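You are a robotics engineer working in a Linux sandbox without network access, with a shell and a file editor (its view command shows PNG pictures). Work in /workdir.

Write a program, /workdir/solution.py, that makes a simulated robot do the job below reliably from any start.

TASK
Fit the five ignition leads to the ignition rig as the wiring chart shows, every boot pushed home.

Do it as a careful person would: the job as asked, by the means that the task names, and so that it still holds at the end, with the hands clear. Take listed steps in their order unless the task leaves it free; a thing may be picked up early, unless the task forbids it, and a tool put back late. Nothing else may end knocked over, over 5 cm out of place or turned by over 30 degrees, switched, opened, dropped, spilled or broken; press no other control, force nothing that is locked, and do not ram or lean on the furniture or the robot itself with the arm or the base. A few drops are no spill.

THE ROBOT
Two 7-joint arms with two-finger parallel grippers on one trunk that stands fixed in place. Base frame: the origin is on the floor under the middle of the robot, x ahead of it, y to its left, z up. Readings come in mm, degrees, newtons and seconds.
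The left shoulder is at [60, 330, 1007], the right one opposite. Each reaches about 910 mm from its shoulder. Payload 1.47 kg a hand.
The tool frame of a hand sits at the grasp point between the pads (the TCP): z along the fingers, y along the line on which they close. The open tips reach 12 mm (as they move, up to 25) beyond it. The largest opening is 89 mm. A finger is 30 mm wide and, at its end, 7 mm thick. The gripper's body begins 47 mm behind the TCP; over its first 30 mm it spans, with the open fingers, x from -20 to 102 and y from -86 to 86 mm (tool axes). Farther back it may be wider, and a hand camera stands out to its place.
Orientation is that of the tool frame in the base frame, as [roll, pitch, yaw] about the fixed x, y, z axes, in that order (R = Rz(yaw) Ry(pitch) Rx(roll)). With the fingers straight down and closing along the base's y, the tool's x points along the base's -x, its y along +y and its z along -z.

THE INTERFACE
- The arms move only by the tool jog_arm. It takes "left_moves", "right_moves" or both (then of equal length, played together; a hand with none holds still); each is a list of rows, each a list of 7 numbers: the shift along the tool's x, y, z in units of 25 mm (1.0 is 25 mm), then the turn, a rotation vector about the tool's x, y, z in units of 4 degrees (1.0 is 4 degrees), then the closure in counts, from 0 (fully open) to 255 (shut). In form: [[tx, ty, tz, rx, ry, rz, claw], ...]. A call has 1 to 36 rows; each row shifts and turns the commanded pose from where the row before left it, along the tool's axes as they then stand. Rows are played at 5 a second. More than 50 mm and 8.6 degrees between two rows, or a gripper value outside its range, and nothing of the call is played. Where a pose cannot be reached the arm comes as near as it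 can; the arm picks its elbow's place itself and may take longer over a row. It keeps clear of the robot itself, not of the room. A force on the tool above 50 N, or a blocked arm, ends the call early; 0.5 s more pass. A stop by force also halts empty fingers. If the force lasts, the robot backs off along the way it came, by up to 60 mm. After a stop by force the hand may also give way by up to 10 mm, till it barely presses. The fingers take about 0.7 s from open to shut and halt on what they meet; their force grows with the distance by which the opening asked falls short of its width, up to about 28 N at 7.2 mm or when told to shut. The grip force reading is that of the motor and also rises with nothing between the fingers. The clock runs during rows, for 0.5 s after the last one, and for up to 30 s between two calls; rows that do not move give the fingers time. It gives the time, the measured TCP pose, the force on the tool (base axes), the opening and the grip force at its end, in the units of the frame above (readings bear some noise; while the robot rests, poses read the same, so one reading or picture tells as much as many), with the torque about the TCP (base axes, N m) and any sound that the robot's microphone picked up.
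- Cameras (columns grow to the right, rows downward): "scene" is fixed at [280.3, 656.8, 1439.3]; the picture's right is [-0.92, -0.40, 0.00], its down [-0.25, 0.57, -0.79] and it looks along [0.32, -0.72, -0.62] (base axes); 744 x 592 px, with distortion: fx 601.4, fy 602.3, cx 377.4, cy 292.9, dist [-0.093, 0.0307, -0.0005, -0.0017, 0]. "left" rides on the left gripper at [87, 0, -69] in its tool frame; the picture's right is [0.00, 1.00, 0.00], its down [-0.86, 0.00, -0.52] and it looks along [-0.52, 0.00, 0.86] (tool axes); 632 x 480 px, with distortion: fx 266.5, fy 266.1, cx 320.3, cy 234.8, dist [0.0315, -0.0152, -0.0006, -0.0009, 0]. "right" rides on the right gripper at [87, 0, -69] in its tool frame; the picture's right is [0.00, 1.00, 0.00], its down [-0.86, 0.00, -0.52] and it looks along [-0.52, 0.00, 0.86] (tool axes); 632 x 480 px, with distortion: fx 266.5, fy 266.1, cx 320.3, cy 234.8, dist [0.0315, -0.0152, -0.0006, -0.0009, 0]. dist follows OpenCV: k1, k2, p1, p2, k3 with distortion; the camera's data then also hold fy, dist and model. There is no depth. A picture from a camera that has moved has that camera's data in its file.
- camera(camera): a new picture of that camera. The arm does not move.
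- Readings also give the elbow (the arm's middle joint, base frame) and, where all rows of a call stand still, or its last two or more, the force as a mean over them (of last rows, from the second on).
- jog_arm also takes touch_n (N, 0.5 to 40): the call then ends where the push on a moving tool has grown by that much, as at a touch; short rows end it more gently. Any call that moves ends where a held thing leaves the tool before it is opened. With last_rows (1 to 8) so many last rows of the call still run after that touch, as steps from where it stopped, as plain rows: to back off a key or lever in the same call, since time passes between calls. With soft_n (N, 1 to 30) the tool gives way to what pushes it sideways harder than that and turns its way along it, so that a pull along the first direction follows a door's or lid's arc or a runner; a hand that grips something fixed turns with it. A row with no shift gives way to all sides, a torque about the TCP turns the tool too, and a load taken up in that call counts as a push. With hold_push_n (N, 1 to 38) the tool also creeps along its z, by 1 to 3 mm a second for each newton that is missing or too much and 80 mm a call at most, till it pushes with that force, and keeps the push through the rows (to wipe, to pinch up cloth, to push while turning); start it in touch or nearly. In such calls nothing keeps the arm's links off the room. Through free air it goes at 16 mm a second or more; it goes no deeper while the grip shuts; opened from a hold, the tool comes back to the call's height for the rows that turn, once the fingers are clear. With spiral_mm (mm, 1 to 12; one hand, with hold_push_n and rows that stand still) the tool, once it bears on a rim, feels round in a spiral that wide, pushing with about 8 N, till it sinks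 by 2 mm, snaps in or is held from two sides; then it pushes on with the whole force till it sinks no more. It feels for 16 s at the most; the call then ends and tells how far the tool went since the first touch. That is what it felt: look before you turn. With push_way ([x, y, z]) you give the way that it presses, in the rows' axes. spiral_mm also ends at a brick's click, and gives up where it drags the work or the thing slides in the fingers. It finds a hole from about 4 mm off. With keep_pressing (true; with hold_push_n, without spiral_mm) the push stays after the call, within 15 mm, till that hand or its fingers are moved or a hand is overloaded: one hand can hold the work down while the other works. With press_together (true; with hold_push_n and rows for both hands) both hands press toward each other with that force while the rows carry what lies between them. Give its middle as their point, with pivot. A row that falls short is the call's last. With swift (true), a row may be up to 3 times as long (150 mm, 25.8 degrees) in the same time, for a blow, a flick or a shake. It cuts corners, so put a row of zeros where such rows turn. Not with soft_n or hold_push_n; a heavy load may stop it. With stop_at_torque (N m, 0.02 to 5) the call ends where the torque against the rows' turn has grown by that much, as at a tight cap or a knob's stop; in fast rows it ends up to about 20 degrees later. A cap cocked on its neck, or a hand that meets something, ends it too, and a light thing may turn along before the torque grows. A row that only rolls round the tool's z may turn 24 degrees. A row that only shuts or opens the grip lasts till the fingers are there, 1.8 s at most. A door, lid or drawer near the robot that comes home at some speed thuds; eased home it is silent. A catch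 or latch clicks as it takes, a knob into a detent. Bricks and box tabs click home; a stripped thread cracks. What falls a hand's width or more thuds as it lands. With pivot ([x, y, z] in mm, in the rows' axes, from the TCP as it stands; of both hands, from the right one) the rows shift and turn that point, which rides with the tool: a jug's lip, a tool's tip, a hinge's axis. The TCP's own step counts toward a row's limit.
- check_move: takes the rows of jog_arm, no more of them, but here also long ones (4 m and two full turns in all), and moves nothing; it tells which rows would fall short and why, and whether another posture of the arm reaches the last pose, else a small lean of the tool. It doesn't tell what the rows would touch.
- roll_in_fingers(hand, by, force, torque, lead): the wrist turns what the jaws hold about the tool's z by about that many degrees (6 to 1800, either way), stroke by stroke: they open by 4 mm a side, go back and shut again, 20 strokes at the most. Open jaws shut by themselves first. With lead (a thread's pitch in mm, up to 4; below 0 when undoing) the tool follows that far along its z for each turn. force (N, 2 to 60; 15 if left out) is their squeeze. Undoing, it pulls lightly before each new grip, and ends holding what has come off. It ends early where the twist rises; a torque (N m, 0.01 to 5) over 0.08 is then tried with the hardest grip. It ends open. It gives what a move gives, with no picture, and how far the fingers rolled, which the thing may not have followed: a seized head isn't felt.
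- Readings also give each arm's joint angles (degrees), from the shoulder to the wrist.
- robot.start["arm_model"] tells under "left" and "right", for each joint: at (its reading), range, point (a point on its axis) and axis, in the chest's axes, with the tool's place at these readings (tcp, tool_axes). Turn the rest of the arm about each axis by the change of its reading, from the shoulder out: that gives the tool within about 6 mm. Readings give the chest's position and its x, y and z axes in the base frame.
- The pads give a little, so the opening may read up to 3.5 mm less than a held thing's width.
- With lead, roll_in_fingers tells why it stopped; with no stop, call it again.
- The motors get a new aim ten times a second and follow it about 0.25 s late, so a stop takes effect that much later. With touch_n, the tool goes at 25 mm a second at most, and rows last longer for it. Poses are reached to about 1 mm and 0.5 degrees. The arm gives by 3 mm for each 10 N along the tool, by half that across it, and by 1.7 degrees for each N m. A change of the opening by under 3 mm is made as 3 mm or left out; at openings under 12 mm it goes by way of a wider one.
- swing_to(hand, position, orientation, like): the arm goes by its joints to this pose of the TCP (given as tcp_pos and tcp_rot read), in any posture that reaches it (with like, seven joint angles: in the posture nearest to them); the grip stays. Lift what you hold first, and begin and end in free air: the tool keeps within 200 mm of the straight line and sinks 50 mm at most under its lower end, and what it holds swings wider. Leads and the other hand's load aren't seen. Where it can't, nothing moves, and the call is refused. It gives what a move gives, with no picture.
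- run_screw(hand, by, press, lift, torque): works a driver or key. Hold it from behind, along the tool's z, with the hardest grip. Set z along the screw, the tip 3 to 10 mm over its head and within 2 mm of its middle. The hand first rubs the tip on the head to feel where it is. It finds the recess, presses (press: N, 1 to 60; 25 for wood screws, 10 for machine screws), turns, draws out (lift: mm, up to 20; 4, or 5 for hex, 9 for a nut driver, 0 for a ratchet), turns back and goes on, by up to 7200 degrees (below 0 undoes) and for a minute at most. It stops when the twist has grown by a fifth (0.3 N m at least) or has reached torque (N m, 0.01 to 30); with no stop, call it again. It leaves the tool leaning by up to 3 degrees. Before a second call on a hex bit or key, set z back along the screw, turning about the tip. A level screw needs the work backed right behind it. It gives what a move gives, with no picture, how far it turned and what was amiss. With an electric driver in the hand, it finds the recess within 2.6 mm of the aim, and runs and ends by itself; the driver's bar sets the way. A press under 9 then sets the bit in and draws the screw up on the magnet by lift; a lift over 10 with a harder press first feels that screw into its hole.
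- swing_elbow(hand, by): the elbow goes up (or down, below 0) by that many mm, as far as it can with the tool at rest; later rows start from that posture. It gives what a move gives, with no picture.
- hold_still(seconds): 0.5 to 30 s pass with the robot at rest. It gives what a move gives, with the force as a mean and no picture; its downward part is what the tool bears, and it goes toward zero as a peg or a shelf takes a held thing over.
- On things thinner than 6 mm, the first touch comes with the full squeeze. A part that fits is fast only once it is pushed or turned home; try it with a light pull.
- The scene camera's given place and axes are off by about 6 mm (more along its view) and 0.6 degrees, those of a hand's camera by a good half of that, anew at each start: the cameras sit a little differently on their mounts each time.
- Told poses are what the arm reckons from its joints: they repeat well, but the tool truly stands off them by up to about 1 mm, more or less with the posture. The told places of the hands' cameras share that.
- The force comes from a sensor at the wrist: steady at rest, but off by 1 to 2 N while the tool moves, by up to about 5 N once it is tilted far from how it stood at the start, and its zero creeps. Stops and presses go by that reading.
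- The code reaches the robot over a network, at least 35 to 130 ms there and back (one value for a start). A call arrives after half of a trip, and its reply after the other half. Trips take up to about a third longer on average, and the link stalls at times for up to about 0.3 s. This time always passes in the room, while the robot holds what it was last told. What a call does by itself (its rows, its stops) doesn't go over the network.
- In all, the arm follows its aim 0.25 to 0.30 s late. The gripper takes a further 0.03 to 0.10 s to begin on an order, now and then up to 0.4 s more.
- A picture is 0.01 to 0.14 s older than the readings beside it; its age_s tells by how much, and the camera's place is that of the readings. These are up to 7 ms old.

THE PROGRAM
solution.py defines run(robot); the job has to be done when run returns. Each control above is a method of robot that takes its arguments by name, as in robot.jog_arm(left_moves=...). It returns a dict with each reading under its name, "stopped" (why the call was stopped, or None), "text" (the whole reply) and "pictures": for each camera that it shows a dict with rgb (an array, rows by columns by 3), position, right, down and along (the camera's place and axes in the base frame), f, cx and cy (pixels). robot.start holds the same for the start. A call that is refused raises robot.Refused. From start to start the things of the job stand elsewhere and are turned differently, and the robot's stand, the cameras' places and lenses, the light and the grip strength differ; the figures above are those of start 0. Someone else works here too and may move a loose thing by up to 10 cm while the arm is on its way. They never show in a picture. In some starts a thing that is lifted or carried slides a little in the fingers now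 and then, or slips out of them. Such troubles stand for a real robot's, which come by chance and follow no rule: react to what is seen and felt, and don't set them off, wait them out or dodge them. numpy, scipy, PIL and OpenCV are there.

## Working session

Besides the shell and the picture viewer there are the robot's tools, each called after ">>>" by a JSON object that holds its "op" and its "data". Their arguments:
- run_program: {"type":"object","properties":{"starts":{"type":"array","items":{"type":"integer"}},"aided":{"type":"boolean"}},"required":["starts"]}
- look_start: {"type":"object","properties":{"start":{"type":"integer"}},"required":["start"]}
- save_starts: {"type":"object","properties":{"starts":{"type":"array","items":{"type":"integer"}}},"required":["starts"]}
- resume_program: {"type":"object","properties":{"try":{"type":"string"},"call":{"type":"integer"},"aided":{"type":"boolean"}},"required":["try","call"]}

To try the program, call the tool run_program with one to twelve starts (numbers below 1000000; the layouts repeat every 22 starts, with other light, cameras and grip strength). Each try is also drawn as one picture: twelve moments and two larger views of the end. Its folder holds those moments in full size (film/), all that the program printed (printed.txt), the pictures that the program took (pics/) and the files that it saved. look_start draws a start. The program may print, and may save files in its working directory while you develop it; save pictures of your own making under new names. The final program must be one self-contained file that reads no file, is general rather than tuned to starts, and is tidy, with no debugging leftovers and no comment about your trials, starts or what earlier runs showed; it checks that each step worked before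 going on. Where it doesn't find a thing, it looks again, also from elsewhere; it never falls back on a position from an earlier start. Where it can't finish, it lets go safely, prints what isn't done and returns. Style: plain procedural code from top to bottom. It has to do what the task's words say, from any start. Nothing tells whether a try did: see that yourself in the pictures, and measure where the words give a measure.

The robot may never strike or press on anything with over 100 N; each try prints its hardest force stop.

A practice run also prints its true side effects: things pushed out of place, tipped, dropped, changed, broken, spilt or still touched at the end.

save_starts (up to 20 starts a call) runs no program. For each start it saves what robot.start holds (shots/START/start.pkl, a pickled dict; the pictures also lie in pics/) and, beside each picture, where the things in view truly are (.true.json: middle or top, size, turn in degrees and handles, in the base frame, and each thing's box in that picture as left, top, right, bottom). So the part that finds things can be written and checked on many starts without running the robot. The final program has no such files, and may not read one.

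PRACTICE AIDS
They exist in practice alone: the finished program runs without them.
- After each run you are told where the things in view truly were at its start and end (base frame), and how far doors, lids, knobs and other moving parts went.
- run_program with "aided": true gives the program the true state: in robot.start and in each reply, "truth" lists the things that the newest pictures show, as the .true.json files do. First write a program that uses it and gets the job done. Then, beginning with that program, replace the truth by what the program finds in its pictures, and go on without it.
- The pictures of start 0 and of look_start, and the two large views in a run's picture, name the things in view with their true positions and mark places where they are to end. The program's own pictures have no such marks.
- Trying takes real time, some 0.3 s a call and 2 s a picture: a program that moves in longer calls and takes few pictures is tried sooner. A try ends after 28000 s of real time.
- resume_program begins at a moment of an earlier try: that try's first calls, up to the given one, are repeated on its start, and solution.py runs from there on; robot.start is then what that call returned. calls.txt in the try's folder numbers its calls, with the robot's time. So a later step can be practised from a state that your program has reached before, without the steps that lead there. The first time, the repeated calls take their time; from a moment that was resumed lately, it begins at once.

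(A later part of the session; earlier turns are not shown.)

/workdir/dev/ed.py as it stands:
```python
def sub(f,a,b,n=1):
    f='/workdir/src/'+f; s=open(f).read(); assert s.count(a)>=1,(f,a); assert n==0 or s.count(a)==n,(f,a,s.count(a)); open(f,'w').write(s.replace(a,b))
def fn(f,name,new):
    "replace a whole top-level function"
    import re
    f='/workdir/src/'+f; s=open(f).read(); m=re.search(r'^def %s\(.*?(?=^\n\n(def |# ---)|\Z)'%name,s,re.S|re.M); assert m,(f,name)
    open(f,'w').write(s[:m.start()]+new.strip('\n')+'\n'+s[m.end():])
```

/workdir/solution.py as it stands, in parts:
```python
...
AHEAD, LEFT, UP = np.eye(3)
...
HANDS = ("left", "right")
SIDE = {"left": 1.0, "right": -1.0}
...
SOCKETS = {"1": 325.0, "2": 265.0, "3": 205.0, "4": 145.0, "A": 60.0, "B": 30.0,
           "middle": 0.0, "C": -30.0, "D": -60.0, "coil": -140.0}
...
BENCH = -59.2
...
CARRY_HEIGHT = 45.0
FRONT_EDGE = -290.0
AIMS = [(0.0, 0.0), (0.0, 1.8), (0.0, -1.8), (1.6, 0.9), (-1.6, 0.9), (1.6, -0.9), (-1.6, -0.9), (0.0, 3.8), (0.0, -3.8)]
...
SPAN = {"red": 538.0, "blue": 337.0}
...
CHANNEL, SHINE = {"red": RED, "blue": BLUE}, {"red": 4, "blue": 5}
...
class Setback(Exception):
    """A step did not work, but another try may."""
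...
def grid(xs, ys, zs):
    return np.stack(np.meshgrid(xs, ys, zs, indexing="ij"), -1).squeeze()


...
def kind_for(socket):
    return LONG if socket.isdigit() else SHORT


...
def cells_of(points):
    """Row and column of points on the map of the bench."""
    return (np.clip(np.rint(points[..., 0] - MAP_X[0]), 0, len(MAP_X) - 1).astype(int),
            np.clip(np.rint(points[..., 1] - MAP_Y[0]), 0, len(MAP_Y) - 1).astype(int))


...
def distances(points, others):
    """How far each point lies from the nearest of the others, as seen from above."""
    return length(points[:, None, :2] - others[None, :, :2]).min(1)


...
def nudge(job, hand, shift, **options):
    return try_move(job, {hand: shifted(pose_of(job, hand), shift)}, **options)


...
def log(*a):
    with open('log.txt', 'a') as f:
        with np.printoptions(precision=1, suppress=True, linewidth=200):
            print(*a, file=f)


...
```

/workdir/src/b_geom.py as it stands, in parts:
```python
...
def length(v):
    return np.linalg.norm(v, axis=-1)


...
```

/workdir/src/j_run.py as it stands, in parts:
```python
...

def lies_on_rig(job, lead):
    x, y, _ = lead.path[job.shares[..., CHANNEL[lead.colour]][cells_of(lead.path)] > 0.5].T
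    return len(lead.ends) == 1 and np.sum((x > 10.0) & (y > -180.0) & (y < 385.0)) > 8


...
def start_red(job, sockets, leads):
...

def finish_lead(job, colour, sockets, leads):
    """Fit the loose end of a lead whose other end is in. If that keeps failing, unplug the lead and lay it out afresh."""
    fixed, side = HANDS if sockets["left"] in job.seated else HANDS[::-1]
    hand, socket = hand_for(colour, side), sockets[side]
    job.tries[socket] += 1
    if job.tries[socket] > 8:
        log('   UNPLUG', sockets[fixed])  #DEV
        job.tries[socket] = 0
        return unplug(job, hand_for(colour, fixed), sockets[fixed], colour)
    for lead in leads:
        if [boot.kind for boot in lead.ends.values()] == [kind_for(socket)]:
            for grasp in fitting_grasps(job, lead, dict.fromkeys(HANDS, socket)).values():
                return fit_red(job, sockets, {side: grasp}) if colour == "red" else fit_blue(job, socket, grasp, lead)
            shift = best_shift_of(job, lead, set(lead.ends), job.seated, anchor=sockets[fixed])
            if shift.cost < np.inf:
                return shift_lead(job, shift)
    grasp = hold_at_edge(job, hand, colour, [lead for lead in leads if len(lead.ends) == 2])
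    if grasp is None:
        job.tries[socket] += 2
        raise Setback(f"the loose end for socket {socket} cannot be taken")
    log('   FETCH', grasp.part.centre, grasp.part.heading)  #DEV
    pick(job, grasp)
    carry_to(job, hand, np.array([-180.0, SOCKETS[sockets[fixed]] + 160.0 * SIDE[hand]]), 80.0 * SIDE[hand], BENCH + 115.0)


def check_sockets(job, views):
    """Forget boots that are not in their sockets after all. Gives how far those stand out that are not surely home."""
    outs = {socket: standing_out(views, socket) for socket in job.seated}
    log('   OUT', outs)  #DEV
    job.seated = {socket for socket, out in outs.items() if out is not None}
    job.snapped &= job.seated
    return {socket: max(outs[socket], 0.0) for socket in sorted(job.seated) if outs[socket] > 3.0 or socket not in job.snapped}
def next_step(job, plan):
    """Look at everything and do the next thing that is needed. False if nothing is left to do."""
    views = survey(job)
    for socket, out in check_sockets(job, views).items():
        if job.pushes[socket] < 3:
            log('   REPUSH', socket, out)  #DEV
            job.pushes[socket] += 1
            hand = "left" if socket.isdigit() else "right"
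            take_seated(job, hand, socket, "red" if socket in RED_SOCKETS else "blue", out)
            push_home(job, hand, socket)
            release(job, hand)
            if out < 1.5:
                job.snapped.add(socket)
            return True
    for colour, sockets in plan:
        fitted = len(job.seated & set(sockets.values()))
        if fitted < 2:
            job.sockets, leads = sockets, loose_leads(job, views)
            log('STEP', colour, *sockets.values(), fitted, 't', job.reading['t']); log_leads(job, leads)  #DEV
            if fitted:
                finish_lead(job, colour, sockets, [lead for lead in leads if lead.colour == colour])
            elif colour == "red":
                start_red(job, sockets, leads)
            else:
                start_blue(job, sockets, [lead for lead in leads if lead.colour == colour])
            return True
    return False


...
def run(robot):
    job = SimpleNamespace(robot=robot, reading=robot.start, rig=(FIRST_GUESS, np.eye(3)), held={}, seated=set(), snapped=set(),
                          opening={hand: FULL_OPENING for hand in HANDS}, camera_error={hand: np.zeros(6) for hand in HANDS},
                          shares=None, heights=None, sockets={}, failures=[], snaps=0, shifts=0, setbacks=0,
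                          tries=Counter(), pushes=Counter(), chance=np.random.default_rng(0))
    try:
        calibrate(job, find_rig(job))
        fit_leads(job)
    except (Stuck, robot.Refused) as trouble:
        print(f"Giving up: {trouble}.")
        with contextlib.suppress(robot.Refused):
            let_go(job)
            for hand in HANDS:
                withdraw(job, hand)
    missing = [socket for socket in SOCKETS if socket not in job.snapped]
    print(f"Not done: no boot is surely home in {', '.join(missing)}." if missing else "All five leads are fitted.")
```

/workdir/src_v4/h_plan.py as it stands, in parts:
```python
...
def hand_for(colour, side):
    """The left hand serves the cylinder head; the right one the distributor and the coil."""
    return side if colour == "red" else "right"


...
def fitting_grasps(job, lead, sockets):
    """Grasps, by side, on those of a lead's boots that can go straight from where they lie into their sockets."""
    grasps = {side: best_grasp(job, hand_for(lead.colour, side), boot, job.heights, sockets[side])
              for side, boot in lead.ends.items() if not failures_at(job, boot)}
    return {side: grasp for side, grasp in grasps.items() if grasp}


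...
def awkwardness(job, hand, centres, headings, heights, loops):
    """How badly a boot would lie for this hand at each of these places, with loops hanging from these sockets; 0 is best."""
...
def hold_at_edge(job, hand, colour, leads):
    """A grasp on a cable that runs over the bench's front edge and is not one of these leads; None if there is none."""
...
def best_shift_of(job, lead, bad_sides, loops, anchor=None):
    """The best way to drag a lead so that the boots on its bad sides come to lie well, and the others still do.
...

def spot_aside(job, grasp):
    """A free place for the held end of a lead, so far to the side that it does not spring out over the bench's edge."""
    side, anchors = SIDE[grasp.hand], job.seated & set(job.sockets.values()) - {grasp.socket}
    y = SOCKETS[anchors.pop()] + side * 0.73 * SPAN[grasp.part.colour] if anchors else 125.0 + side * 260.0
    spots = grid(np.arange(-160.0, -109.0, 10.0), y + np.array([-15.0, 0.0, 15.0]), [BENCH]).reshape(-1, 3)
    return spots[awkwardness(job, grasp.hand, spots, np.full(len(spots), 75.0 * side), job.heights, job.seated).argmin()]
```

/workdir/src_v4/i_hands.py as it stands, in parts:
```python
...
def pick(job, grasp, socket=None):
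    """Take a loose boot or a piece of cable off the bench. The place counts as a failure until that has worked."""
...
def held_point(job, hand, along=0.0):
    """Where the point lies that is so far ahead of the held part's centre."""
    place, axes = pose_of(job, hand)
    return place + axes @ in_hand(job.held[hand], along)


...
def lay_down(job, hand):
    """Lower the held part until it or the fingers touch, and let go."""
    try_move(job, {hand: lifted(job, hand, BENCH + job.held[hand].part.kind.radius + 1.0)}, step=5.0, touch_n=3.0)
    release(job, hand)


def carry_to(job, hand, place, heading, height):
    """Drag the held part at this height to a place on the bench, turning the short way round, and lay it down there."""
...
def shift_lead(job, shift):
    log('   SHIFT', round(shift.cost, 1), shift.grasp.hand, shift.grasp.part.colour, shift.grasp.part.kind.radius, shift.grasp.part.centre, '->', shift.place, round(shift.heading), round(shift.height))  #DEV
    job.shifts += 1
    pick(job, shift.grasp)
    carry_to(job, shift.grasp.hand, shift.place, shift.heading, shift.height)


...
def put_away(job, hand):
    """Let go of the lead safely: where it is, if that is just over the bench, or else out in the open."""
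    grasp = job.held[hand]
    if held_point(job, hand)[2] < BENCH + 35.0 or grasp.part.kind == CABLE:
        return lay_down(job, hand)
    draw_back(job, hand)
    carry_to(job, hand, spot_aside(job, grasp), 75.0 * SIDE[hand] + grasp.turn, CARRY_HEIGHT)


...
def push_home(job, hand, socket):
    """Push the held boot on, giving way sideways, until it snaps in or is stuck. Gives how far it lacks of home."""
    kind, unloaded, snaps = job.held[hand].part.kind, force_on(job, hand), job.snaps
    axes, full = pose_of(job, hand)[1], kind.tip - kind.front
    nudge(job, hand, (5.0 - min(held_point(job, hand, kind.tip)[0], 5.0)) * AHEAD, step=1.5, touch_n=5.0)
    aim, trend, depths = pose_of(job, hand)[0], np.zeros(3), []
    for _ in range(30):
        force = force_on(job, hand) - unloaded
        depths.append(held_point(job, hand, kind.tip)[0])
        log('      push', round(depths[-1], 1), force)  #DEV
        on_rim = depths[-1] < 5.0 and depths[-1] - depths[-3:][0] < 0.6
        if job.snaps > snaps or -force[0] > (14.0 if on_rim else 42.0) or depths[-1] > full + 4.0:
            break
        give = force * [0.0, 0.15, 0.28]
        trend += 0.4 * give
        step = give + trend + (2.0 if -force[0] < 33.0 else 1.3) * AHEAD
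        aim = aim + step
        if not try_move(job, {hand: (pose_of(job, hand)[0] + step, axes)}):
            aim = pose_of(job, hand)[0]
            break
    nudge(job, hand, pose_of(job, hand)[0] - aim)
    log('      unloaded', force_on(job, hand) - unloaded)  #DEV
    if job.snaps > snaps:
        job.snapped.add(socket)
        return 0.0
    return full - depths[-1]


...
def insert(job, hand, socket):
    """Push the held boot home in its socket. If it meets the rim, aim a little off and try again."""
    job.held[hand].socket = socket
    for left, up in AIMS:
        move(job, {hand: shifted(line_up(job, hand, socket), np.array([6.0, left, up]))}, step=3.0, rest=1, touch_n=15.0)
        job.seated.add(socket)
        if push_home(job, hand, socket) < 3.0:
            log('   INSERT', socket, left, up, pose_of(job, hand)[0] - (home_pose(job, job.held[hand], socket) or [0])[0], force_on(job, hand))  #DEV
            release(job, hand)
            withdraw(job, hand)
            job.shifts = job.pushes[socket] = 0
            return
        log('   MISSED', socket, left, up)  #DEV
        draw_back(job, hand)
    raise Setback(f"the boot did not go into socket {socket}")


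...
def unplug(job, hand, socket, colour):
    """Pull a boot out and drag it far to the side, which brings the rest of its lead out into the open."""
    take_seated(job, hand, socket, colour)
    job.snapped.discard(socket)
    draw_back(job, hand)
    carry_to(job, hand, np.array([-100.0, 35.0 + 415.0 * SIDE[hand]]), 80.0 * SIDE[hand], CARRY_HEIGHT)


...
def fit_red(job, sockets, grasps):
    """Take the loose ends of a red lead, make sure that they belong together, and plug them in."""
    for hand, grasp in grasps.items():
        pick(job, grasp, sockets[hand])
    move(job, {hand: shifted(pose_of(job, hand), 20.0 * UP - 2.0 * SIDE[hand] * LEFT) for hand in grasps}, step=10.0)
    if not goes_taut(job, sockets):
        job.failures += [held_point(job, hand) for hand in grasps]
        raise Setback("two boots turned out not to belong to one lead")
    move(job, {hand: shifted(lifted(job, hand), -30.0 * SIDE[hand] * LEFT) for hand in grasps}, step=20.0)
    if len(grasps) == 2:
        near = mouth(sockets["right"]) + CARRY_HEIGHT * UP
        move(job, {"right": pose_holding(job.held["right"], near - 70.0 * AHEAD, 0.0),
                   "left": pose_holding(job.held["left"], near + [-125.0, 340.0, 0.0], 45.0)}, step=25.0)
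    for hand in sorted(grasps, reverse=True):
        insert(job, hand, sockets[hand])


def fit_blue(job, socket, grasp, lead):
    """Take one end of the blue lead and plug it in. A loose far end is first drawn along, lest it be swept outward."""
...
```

View /workdir/v/m1.png

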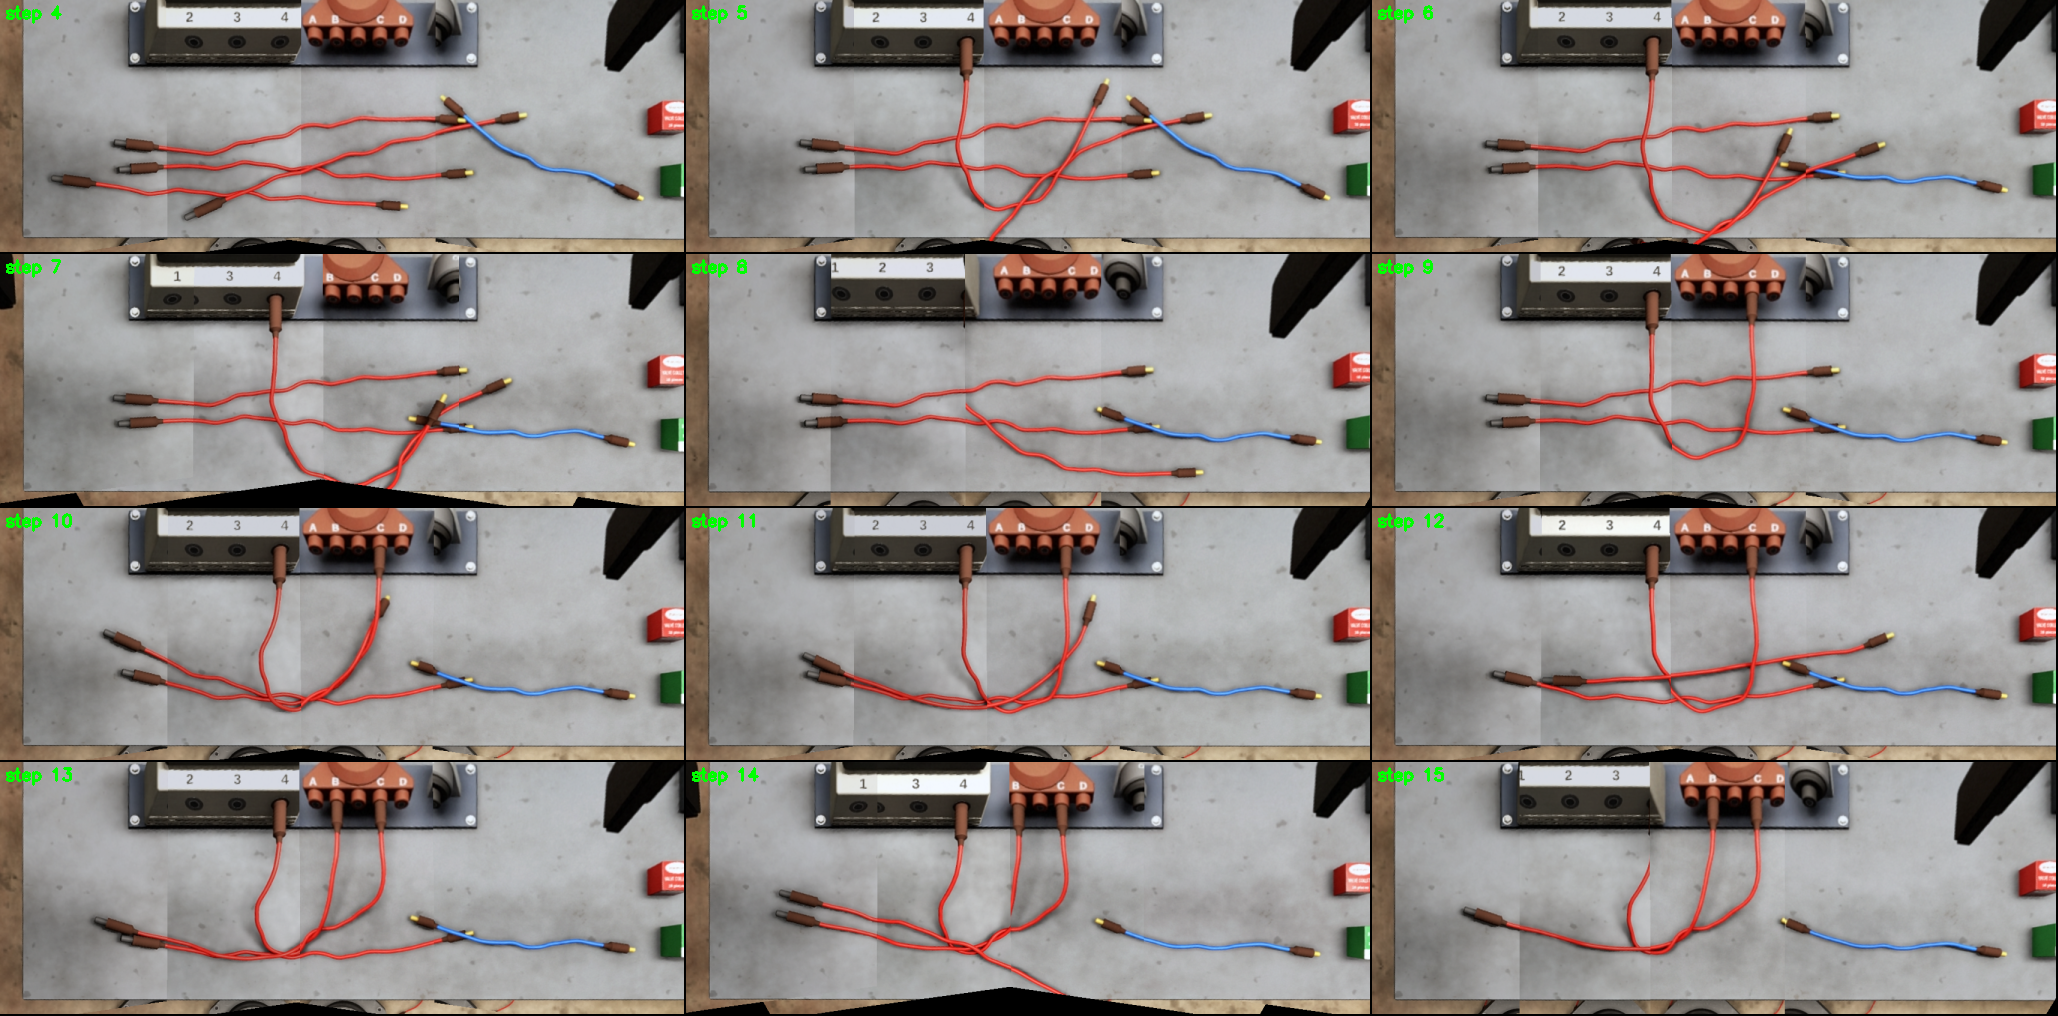

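```bash
cd /workdir/dev && python - <<'E'
from ed import *
# snap required
sub('i_hands.py','''    """Push the held boot home in its socket. If it meets the rim, aim a little off and try again."""
    job.held[hand].socket = socket
    for left, up in AIMS:''','''    """Push the held boot into its socket until it snaps home. If it meets the rim, aim a little off and try again."""
    job.held[hand].socket = socket
    for attempt, (left, up) in enumerate(AIMS):''')
sub('i_hands.py','''        if push_home(job, hand, socket) < 3.0:
''','''        lacking = push_home(job, hand, socket)
        if socket in job.snapped or (attempt >= 2 and lacking < 3.0):
''')
sub('i_hands.py','''    if job.snaps > snaps:
        job.snapped.add(socket)
        return 0.0
    return full - depths[-1]''','''    if job.snaps > snaps:
        job.snapped.add(socket)
    return full - depths[-1]''')
# put away
fn('h_plan.py','spot_aside','''
def spot_aside(job, grasp):
    """A free place and a heading for the held end of a lead, such that its cable does not spring out over the bench's edge."""
    side, anchors = SIDE[grasp.hand], job.seated & set(job.sockets.values()) - {grasp.socket}
    y, heading = (SOCKETS[anchors.pop()] + side * 0.73 * SPAN[grasp.part.colour], 75.0) if anchors else (125.0 + side * 260.0, 96.0)
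    spots = grid(np.arange(-160.0, -109.0, 10.0), y + np.array([-15.0, 0.0, 15.0]), [BENCH]).reshape(-1, 3)
    costs = awkwardness(job, grasp.hand, spots, np.full(len(spots), heading * side), job.heights, job.seated)
    return spots[costs.argmin()], heading * side + grasp.turn
''')
sub('i_hands.py','''    carry_to(job, hand, spot_aside(job, grasp), 75.0 * SIDE[hand] + grasp.turn, CARRY_HEIGHT)''','''    carry_to(job, hand, *spot_aside(job, grasp), CARRY_HEIGHT)''')
sub('i_hands.py','''        job.failures += [held_point(job, hand) for hand in grasps]
''','''        for hand in grasps:
            nudge(job, hand, min(450.0 - held_point(job, hand)[1], 0.0) * LEFT, step=5.0, touch_n=8.0)
            job.failures.append(held_point(job, hand))
            job.strangers.append(held_point(job, hand))
            lay_down(job, hand)
''')
# hanging leads
fn('j_run.py','lies_on_rig','''
def has_strayed(job, lead):
    """Whether one end of a lead lies out of sight on the rig or hangs over the bench's front edge."""
    x, y, _ = lead.path[job.shares[..., CHANNEL[lead.colour]][cells_of(lead.path)] > 0.5].T
    return len(lead.ends) == 1 and (np.sum((x > 10.0) & (y > -180.0) & (y < 385.0)) > 8 or np.any(x < FRONT_EDGE - 4.0))
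''')
sub('j_run.py','lies_on_rig(job, lead)','has_strayed(job, lead)')
fn('j_run.py','finish_lead','''
def finish_lead(job, colour, sockets, leads):
    """Fit the loose end of a lead whose other end is in. If that keeps failing, unplug the lead and lay it out afresh.

    The end is sought first among the boots that have newly come to their place, then beyond the bench's edge.
    """
    def newness(lead):
        return distances(np.array([boot.centre for boot in lead.ends.values()]), np.array(job.strangers)).min()

    fixed, side = HANDS if sockets["left"] in job.seated else HANDS[::-1]
    hand, socket = hand_for(colour, side), sockets[side]
    job.tries[socket] += 1
    if job.tries[socket] > 8:
        log('   UNPLUG', sockets[fixed])  #DEV
        job.tries[socket] = 0
        return unplug(job, hand_for(colour, fixed), sockets[fixed], colour)
    edge_grasp = hold_at_edge(job, hand, colour, [lead for lead in leads if len(lead.ends) == 2])
    for lead in sorted(leads, key=newness, reverse=True):
        if [boot.kind for boot in lead.ends.values()] == [kind_for(socket)] and not (edge_grasp and newness(lead) < 15.0):
            for grasp in fitting_grasps(job, lead, dict.fromkeys(HANDS, socket)).values():
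                return fit_red(job, sockets, {side: grasp}) if colour == "red" else fit_blue(job, socket, grasp, lead)
            shift = best_shift_of(job, lead, set(lead.ends), job.seated, anchor=sockets[fixed])
            if shift.cost < np.inf:
                return shift_lead(job, shift)
    if edge_grasp is None:
        job.tries[socket] += 2
        raise Setback(f"the loose end for socket {socket} cannot be taken")
    log('   FETCH', edge_grasp.part.centre, edge_grasp.part.heading)  #DEV
    pick(job, edge_grasp)
    carry_to(job, hand, np.array([-180.0, SOCKETS[sockets[fixed]] + 160.0 * SIDE[hand]]), 80.0 * SIDE[hand], BENCH + 115.0)
''')
sub('j_run.py','''            if fitted:
                finish_lead(job, colour, sockets, [lead for lead in leads if lead.colour == colour])
            elif colour == "red":
                start_red(job, sockets, leads)
            else:
''','''            if fitted:
                finish_lead(job, colour, sockets, [lead for lead in leads if lead.colour == colour])
                return True
            job.strangers = [boot.centre for lead in leads for boot in lead.ends.values()]
            if colour == "red":
                start_red(job, sockets, leads)
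            else:
''')
sub('j_run.py','failures=[], snaps=0','failures=[], strangers=[], snaps=0')
E
sed -i 's/lies_on_rig/has_strayed/' t43.py t42.py; cd .. && ./build.sh dev && grep -n "strangers" solution.py
```

```text
1511 solution.py
1215:            job.strangers.append(held_point(job, hand))
1335:        return distances(np.array([boot.centre for boot in lead.ends.values()]), np.array(job.strangers)).min()
1391:            job.strangers = [boot.centre for lead in leads for boot in lead.ends.values()]
1428:                          shares=None, heights=None, sockets={}, failures=[], strangers=[], snaps=0, shifts=0, setbacks=0,
```

```bash
cd /workdir/dev && python - <<'E'
from ed import *
fn('j_run.py','finish_lead','''
def possible_ends(job, leads, kind):
    """The boots of this kind, each as a lead of its own, that may be the loose end of the half fitted lead; the likeliest first.

    That end has no partner on the bench (which counts 1), and it does not lie where another lead's boot lay (which counts 2).
    """
    ends = [SimpleNamespace(colour=lead.colour, ends={side: boot}, path=lead.path, likelihood=(len(lead.ends) == 1)
                            + 2 * all(length(boot.centre[:2] - place[:2]) > 15.0 for place in job.strangers))
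            for lead in leads for side, boot in lead.ends.items() if boot.kind == kind]
    return sorted(ends, key=lambda end: -end.likelihood)


def finish_lead(job, colour, sockets, leads):
    """Fit the loose end of a lead whose other end is in. If that keeps failing, unplug the lead and lay it out afresh."""
    fixed, side = HANDS if sockets["left"] in job.seated else HANDS[::-1]
    hand, socket = hand_for(colour, side), sockets[side]
    job.tries[socket] += 1
    if job.tries[socket] > 8:
        log('   UNPLUG', sockets[fixed])  #DEV
        job.tries[socket] = 0
        return unplug(job, hand_for(colour, fixed), sockets[fixed], colour)
    overhang = hold_at_edge(job, hand, colour, [lead for lead in leads if len(lead.ends) == 2])
    for lead in possible_ends(job, leads, kind_for(socket)):
        if lead.likelihood > (2 if overhang else 0):
            for grasp in fitting_grasps(job, lead, dict.fromkeys(HANDS, socket)).values():
                return fit_red(job, sockets, {side: grasp}) if colour == "red" else fit_blue(job, socket, grasp, lead)
            shift = best_shift_of(job, lead, set(lead.ends), job.seated, anchor=sockets[fixed])
            if shift.cost < np.inf:
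                return shift_lead(job, shift)
    if overhang is None:
        job.tries[socket] += 2
        raise Setback(f"the loose end for socket {socket} cannot be taken")
    log('   FETCH', overhang.part.centre, overhang.part.heading)  #DEV
    pick(job, overhang)
    carry_to(job, hand, np.array([-180.0, SOCKETS[sockets[fixed]] + 160.0 * SIDE[hand]]), 80.0 * SIDE[hand], BENCH + 115.0)
''')
E
cd .. && ./build.sh dev && python dev/t43.py 019 0 2>&1 | tail -5
```

```text
1516 solution.py
             ~~~~~~~~~~~^^^^^^^^^^^^^^^^^^^^^^^
  File "/workdir/src/e_leads.py", line 81, in trace_cable
    toll = 0.8 - 0.4 * own - 0.4 * shares[..., SHINE[boot.colour]] - 0.55 * covered
                                   ~~~~~~^^^^^^^^^^^^^^^^^^^^^^^^^
IndexError: index 6 is out of bounds for axis 2 with size 6
```

>>> {"op": "run_program", "data": {"starts": [106,85,86,87,93,94], "aided": true}}

```text
start 106: the program ran to its end; ended at 1086 s after 565 calls; force stops 0; side effects: none; picture: runs/020_start106/film.png
truly, at the start (base frame, mm): plug lead middle [404.0, 91.0, 744.0]; long boot middle [428.0, 364.0, 748.0], turned -8.0 degrees; short boot middle [386.0, -172.0, 747.0], turned -4.0 degrees; plug lead middle [470.0, -114.0, 749.0]; long boot middle [380.0, 145.0, 748.0], turned -155.0 degrees; short boot middle [533.0, -370.0, 748.0], turned 3.0 degrees; plug lead middle [445.0, -20.0, 744.0]; long boot middle [448.0, 254.0, 748.0], turned 4.0 degrees; short boot middle [440.0, -282.0, 747.0], turned 5.0 degrees; plug lead middle [525.0, 10.0, 746.0]; long boot middle [502.0, 282.0, 748.0], turned 0.0 degrees; short boot middle [599.0, -240.0, 748.0], turned 13.0 degrees; coil lead middle [557.0, -69.0, 744.0]; short boot middle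 [535.0, 98.0, 747.0], turned 7.0 degrees; short boot middle [576.0, -236.0, 748.0], turned 8.0 degrees
truly, at the end (base frame, mm): plug lead middle [478.0, 75.0, 778.0]; long boot middle [607.0, 210.0, 798.0], turned -87.0 degrees; short boot middle [610.0, -55.0, 798.0], turned 93.0 degrees; plug lead middle [489.0, -14.0, 781.0]; long boot middle [607.0, 150.0, 798.0], turned 92.0 degrees; short boot middle [610.0, -175.0, 798.0], turned -88.0 degrees; plug lead middle [469.0, 1.0, 773.0]; long boot middle [607.0, 90.0, 798.0], turned -89.0 degrees; short boot middle [610.0, -85.0, 798.0], turned 90.0 degrees; plug lead middle [470.0, -61.0, 769.0]; long boot middle [606.0, 30.0, 798.0], turned -89.0 degrees; short boot middle [610.0, -145.0, 798.0], turned 94.0 degrees; coil lead middle [522.0, -188.0, 801.0]; short boot middle [609.0, -255.0, 798.0], turned -90.0 degrees; short boot middle [610.0, -115.0, 798.0], turned -89.0 degrees; box of valve collets middle [530.0, -620.0, 756.0], turned -90.0 degrees
Trying again, as the lead does not lie free.
All five leads are fitted.

start 85: the program ran to its end; ended at 1038 s after 565 calls; force stops 0; side effects: none; picture: runs/020_start85/film.png
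truly, at the start (base frame, mm): plug lead middle [476.0, 59.0, 744.0]; long boot middle [467.0, 332.0, 748.0], turned 1.0 degrees; short boot middle [480.0, -205.0, 747.0], turned 1.0 degrees; plug lead middle [561.0, -111.0, 746.0]; long boot middle [507.0, 157.0, 748.0], turned 8.0 degrees; short boot middle [599.0, -372.0, 747.0], turned 6.0 degrees; plug lead middle [543.0, 56.0, 744.0]; long boot middle [549.0, 329.0, 748.0], turned 0.0 degrees; short boot middle [501.0, -202.0, 747.0], turned -13.0 degrees; plug lead middle [604.0, -60.0, 748.0]; long boot middle [629.0, 212.0, 748.0], turned 180.0 degrees; short boot middle [533.0, -311.0, 748.0], turned -25.0 degrees; coil lead middle [640.0, -136.0, 744.0]; short boot middle [651.0, 33.0, 747.0], turned -4.0 degrees; short boot middle [626.0, -304.0, 747.0], turned -4.0 degrees
truly, at the end (base frame, mm): plug lead middle [586.0, -15.0, 783.0]; long boot middle [706.0, 150.0, 798.0], turned -90.0 degrees; short boot middle [710.0, -175.0, 798.0], turned -92.0 degrees; plug lead middle [569.0, 0.0, 771.0]; long boot middle [706.0, 90.0, 798.0], turned -89.0 degrees; short boot middle [710.0, -85.0, 798.0], turned 91.0 degrees; plug lead middle [577.0, 75.0, 779.0]; long boot middle [707.0, 210.0, 798.0], turned -87.0 degrees; short boot middle [710.0, -55.0, 798.0], turned 92.0 degrees; plug lead middle [571.0, -60.0, 770.0]; long boot middle [706.0, 30.0, 798.0], turned 87.0 degrees; short boot middle [710.0, -145.0, 798.0], turned 92.0 degrees; coil lead middle [621.0, -185.0, 795.0]; short boot middle [710.0, -115.0, 798.0], turned -89.0 degrees; short boot middle [710.0, -255.0, 798.0], turned 87.0 degrees; box of valve collets middle [630.0, -620.0, 756.0], turned -90.0 degrees
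Trying again, as the lead does not lie free.
Trying again, as the lead does not lie free.
Trying again, as two boots turned out not to belong to one lead.
All five leads are fitted.

start 86: the program ran to its end; ended at 822 s after 464 calls; force stops 0; side effects: none; picture: runs/020_start86/film.png
truly, at the start (base frame, mm): plug lead middle [381.0, -2.0, 744.0]; long boot middle [366.0, 272.0, 748.0], turned 2.0 degrees; short boot middle [389.0, -265.0, 747.0], turned 2.0 degrees; plug lead middle [444.0, -90.0, 744.0]; long boot middle [419.0, 183.0, 748.0], turned 5.0 degrees; short boot middle [479.0, -352.0, 747.0], turned 11.0 degrees; plug lead middle [493.0, 2.0, 747.0]; long boot middle [466.0, 274.0, 748.0], turned 0.0 degrees; short boot middle [562.0, -250.0, 748.0], turned 9.0 degrees; plug lead middle [565.0, 67.0, 744.0]; long boot middle [597.0, 339.0, 748.0], turned -8.0 degrees; short boot middle [513.0, -190.0, 748.0], turned -15.0 degrees; coil lead middle [531.0, -152.0, 747.0]; short boot middle [504.0, 13.0, 747.0], turned 12.0 degrees; short boot middle [534.0, -320.0, 747.0], turned -180.0 degrees
truly, at the end (base frame, mm): plug lead middle [489.0, -13.0, 782.0]; long boot middle [607.0, 150.0, 798.0], turned -88.0 degrees; short boot middle [610.0, -175.0, 798.0], turned 91.0 degrees; plug lead middle [468.0, 0.0, 772.0]; long boot middle [606.0, 90.0, 798.0], turned -87.0 degrees; short boot middle [609.0, -85.0, 798.0], turned 91.0 degrees; plug lead middle [477.0, 74.0, 780.0]; long boot middle [606.0, 210.0, 798.0], turned -88.0 degrees; short boot middle [610.0, -55.0, 798.0], turned 93.0 degrees; plug lead middle [471.0, -56.0, 769.0]; long boot middle [607.0, 30.0, 798.0], turned -89.0 degrees;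 short boot middle [609.0, -146.0, 798.0], turned 95.0 degrees; coil lead middle [520.0, -185.0, 792.0]; short boot middle [610.0, -115.0, 798.0], turned -90.0 degrees; short boot middle [609.0, -255.0, 798.0], turned -91.0 degrees; box of valve collets middle [530.0, -620.0, 756.0], turned -90.0 degrees
All five leads are fitted.

start 87: the program ran to its end; ended at 832 s after 475 calls; force stops 0; side effects: none; picture: runs/020_start87/film.png
truly, at the start (base frame, mm): plug lead middle [480.0, -14.0, 744.0]; long boot middle [532.0, 255.0, 748.0], turned -12.0 degrees; short boot middle [425.0, -272.0, 747.0], turned -12.0 degrees; plug lead middle [402.0, 174.0, 744.0]; long boot middle [388.0, 447.0, 748.0], turned 2.0 degrees; short boot middle [409.0, -90.0, 747.0], turned 2.0 degrees; plug lead middle [565.0, -7.0, 744.0]; long boot middle [587.0, 266.0, 748.0], turned -6.0 degrees; short boot middle [540.0, -269.0, 747.0], turned -5.0 degrees; plug lead middle [546.0, 136.0, 745.0]; long boot middle [581.0, 408.0, 748.0], turned -8.0 degrees; short boot middle [517.0, -126.0, 748.0], turned -13.0 degrees; coil lead middle [537.0, -30.0, 746.0]; short boot middle [606.0, 123.0, 748.0], turned -35.0 degrees; short boot middle [465.0, -182.0, 747.0], turned -25.0 degrees
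truly, at the end (base frame, mm): plug lead middle [490.0, 86.0, 782.0]; long boot middle [607.0, 250.0, 798.0], turned -88.0 degrees; short boot middle [610.0, -75.0, 798.0], turned 91.0 degrees; plug lead middle [477.0, 174.0, 780.0]; long boot middle [606.0, 310.0, 798.0], turned -90.0 degrees; short boot middle [610.0, 45.0, 798.0], turned 92.0 degrees; plug lead middle [470.0, 99.0, 772.0]; long boot middle [607.0, 190.0, 798.0], turned -88.0 degrees; short boot middle [610.0, 15.0, 798.0], turned 90.0 degrees; plug lead middle [471.0, 43.0, 769.0]; long boot middle [607.0, 130.0, 798.0], turned -89.0 degrees; short boot middle [610.0, -46.0, 798.0], turned 96.0 degrees; coil lead middle [521.0, -86.0, 792.0]; short boot middle [610.0, -15.0, 798.0], turned -89.0 degrees; short boot middle [609.0, -155.0, 798.0], turned 88.0 degrees; box of valve collets middle [530.0, -520.0, 756.0], turned -90.0 degrees
All five leads are fitted.

start 93: the program ran to its end; ended at 882 s after 507 calls; force stops 0; side effects: none; picture: runs/020_start93/film.png
truly, at the start (base frame, mm): plug lead middle [333.0, 61.0, 744.0]; long boot middle [331.0, 335.0, 748.0], turned 0.0 degrees; short boot middle [329.0, -202.0, 747.0], turned 0.0 degrees; plug lead middle [474.0, 204.0, 745.0]; long boot middle [411.0, 471.0, 748.0], turned 13.0 degrees; short boot middle [523.0, -54.0, 754.0], turned 10.0 degrees; plug lead middle [522.0, 5.0, 744.0]; long boot middle [486.0, 277.0, 748.0], turned 8.0 degrees; short boot middle [554.0, -256.0, 747.0], turned 9.0 degrees; plug lead middle [436.0, 101.0, 744.0]; long boot middle [453.0, 374.0, 749.0], turned -10.0 degrees; short boot middle [420.0, -162.0, 747.0], turned -3.0 degrees; coil lead middle [507.0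, -70.0, 747.0]; short boot middle [554.0, 92.0, 748.0], turned 169.0 degrees; short boot middle [483.0, -236.0, 747.0], turned -5.0 degrees
truly, at the end (base frame, mm): plug lead middle [427.0, 174.0, 780.0]; long boot middle [556.0, 310.0, 798.0], turned -88.0 degrees; short boot middle [560.0, 45.0, 798.0], turned 94.0 degrees; plug lead middle [440.0, 87.0, 781.0]; long boot middle [557.0, 250.0, 798.0], turned -88.0 degrees; short boot middle [560.0, -75.0, 798.0], turned 91.0 degrees; plug lead middle [423.0, 103.0, 771.0]; long boot middle [557.0, 190.0, 798.0], turned -90.0 degrees; short boot middle [560.0, 15.0, 798.0], turned 93.0 degrees; plug lead middle [428.0, 46.0, 765.0]; long boot middle [556.0, 130.0, 798.0], turned -89.0 degrees; short boot middle [560.0, -46.0, 798.0], turned 92.0 degrees; coil lead middle [471.0, -85.0, 792.0]; short boot middle [560.0, -15.0, 798.0], turned -90.0 degrees; short boot middle [560.0, -155.0, 798.0], turned -92.0 degrees; box of valve collets middle [480.0, -520.0, 756.0], turned -90.0 degrees
Trying again, as the lead does not lie free.
All five leads are fitted.

start 94: the program ran to its end; ended at 849 s after 488 calls; force stops 0; side effects: none; picture: runs/020_start94/film.png
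truly, at the start (base frame, mm): plug lead middle [488.0, -86.0, 744.0]; long boot middle [554.0, 181.0, 750.0], turned 175.0 degrees; short boot middle [430.0, -343.0, 750.0], turned -177.0 degrees; plug lead middle [407.0, 33.0, 744.0]; long boot middle [392.0, 307.0, 748.0], turned 3.0 degrees; short boot middle [416.0, -230.0, 747.0], turned 3.0 degrees; plug lead middle [465.0, -1.0, 744.0]; long boot middle [465.0, 273.0, 748.0], turned -1.0 degrees; short boot middle [445.0, -263.0, 754.0], turned 7.0 degrees; plug lead middle [464.0, -15.0, 748.0]; long boot middle [485.0, 257.0, 748.0], turned 171.0 degrees; short boot middle [487.0, -276.0, 747.0], turned -173.0 degrees; coil lead middle [586.0, -110.0, 744.0]; short boot middle [583.0, 58.0, 747.0], turned 1.0 degrees; short boot middle [587.0, -279.0, 747.0], turned 1.0 degrees
truly, at the end (base frame, mm): plug lead middle [492.0, -15.0, 769.0]; long boot middle [606.0, 149.0, 798.0], turned 92.0 degrees; short boot middle [610.0, -175.0, 797.0], turned -87.0 degrees; plug lead middle [477.0, 75.0, 778.0]; long boot middle [606.0, 210.0, 798.0], turned -87.0 degrees; short boot middle [610.0, -55.0, 798.0], turned 93.0 degrees; plug lead middle [469.0, 0.0, 773.0]; long boot middle [606.0, 90.0, 798.0], turned -89.0 degrees; short boot middle [610.0, -85.0, 798.0], turned 91.0 degrees; plug lead middle [470.0, -59.0, 773.0]; long boot middle [607.0, 30.0, 798.0], turned 92.0 degrees; short boot middle [610.0, -146.0, 798.0], turned -86.0 degrees; coil lead middle [521.0, -186.0, 793.0]; short boot middle [610.0, -115.0, 798.0], turned -90.0 degrees; short boot middle [610.0, -255.0, 798.0], turned 94.0 degrees; box of valve collets middle [530.0, -620.0, 756.0], turned -90.0 degrees
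Trying again, as the lead slipped out of the right hand.
All five leads are fitted.
```

View /workdir/runs/020_start106/film.png

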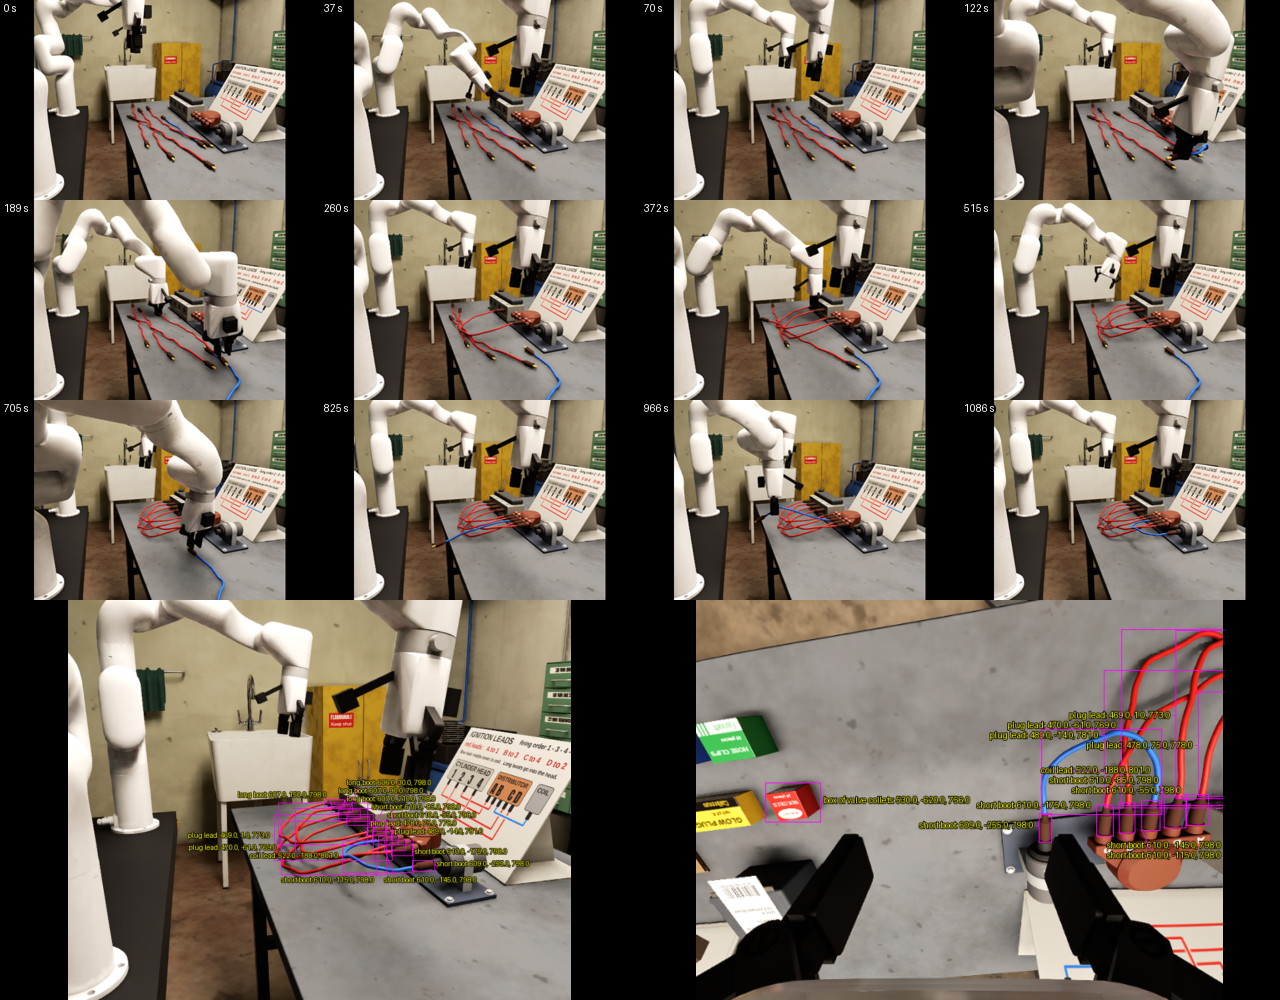

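```bash
cd /workdir; for r in 106 85 93 94; do echo == $r; grep -E "^STEP|SETBACK|SHIFT|MISSED|UNPLUG|REFUSED|FAULT|HOIST|FETCH|REPUSH|False" runs/020_start$r/log.txt | cut -c1-150; done
```

```text
== 106
STEP red 4 C 0 t 72.2
   SHIFT 3.0 right blue 8.0 [-84.  212.  -51.2] -> [-160.  -440.   -59.2] -103 36
STEP red 4 C 0 t 152.8
STEP red 3 B 0 t 273.0
STEP red 2 D 0 t 395.6
STEP red 1 A 0 t 505.6
STEP blue middle coil 0 t 613.8
SETBACK the lead does not lie free
STEP blue middle coil 0 t 642.5
   SHIFT 1.8 right blue 3.5 [ -33.5 -220.3  -55.7] -> [ -93.4 -205.6  -59.2] 97 29
STEP blue middle coil 0 t 690.2
STEP blue middle coil 1 t 768.8
   FETCH [-267.4   80.8  -55.7] -200.0
STEP blue middle coil 1 t 830.0
   FETCH [-266.1    5.3  -55.7] -184.0
STEP blue middle coil 1 t 884.9
   FETCH [-266.   -22.   -55.7] -180.0
STEP blue middle coil 1 t 941.1
   FETCH [-266.5    0.   -55.7] -192.0
STEP blue middle coil 1 t 1000.2
== 85
STEP red 4 C 0 t 61.6
STEP red 3 B 0 t 171.1
STEP red 2 D 0 t 281.4
   SHIFT 5.6 right red 3.5 [-238.3  173.7  -55.7] -> [-224.2  176.5  -59.2] -78 71
STEP red 2 D 0 t 331.1
   SHIFT 2.3 right red 3.5 [-228.9  -22.   -55.7] -> [-190.3  -28.7  -59.2] -82 30
STEP red 2 D 0 t 377.7
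SETBACK the lead does not lie free
STEP red 2 D 0 t 408.1
   SHIFT 2.2 left red 3.5 [-264.2  364.1  -55.7] -> [-143.1  355.6  -59.2] 76 53
SETBACK the lead does not lie free
STEP red 2 D 0 t 435.4
   TAUT 449.9 482.8 False
SETBACK two boots turned out not to belong to one lead
STEP red 2 D 0 t 513.8
   SHIFT 5.0 left red 3.5 [-259.7  350.7  -55.7] -> [-165.1  299.6  -59.2] 78 44
STEP red 2 D 0 t 569.3
STEP red 1 A 0 t 677.9
   SHIFT 1.0 right red 8.0 [-192.   -84.   -51.2] -> [-210.  -150.   -59.2] -90 -9
STEP red 1 A 0 t 727.6
STEP blue middle coil 0 t 831.4
   SHIFT 1.8 right blue 8.0 [ -94.  -186.   -51.2] -> [-200.  -450.   -59.2] -105 10
STEP blue middle coil 0 t 888.2
STEP blue middle coil 1 t 964.4
== 93
STEP red 4 C 0 t 64.1
   SHIFT 12.0 left red 9.0 [-158.   488.   -50.2] -> [-200.   390.   -59.2] 116 3
STEP red 4 C 0 t 121.1
STEP red 3 B 0 t 228.0
SETBACK the lead does not lie free
STEP red 3 B 0 t 283.9
   SHIFT 2.1 right blue 8.0 [ -88.  -218.   -51.2] -> [-210.  -450.   -59.2] -109 18
STEP red 3 B 0 t 344.4
   SHIFT 8.5 right red 8.0 [  22.  -330.   -51.2] -> [ -50.  -430.   -59.2] -76 28
STEP red 3 B 0 t 396.5
STEP red 2 D 0 t 508.6
STEP red 1 A 0 t 627.0
STEP blue middle coil 0 t 741.6
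STEP blue middle coil 1 t 815.0
== 94
STEP red 4 C 0 t 71.9
   SHIFT 3.1 right red 8.0 [-134.  -160.   -51.2] -> [-100.  -220.   -59.2] -80 -10
STEP red 4 C 0 t 120.9
STEP red 3 B 0 t 226.0
   SHIFT 4.7 right blue 8.0 [ -34.  -164.   -51.2] -> [-210.  -450.   -59.2] -110 49
SETBACK the lead slipped out of the right hand
STEP red 3 B 0 t 268.5
STEP red 2 D 0 t 378.3
   SHIFT 5.0 right blue 8.0 [ -32.  -162.   -51.2] -> [-210.  -450.   -59.2] -110 62
STEP red 2 D 0 t 446.7
STEP red 1 A 0 t 568.5
STEP blue middle coil 0 t 684.6
STEP blue middle coil 1 t 763.1
```

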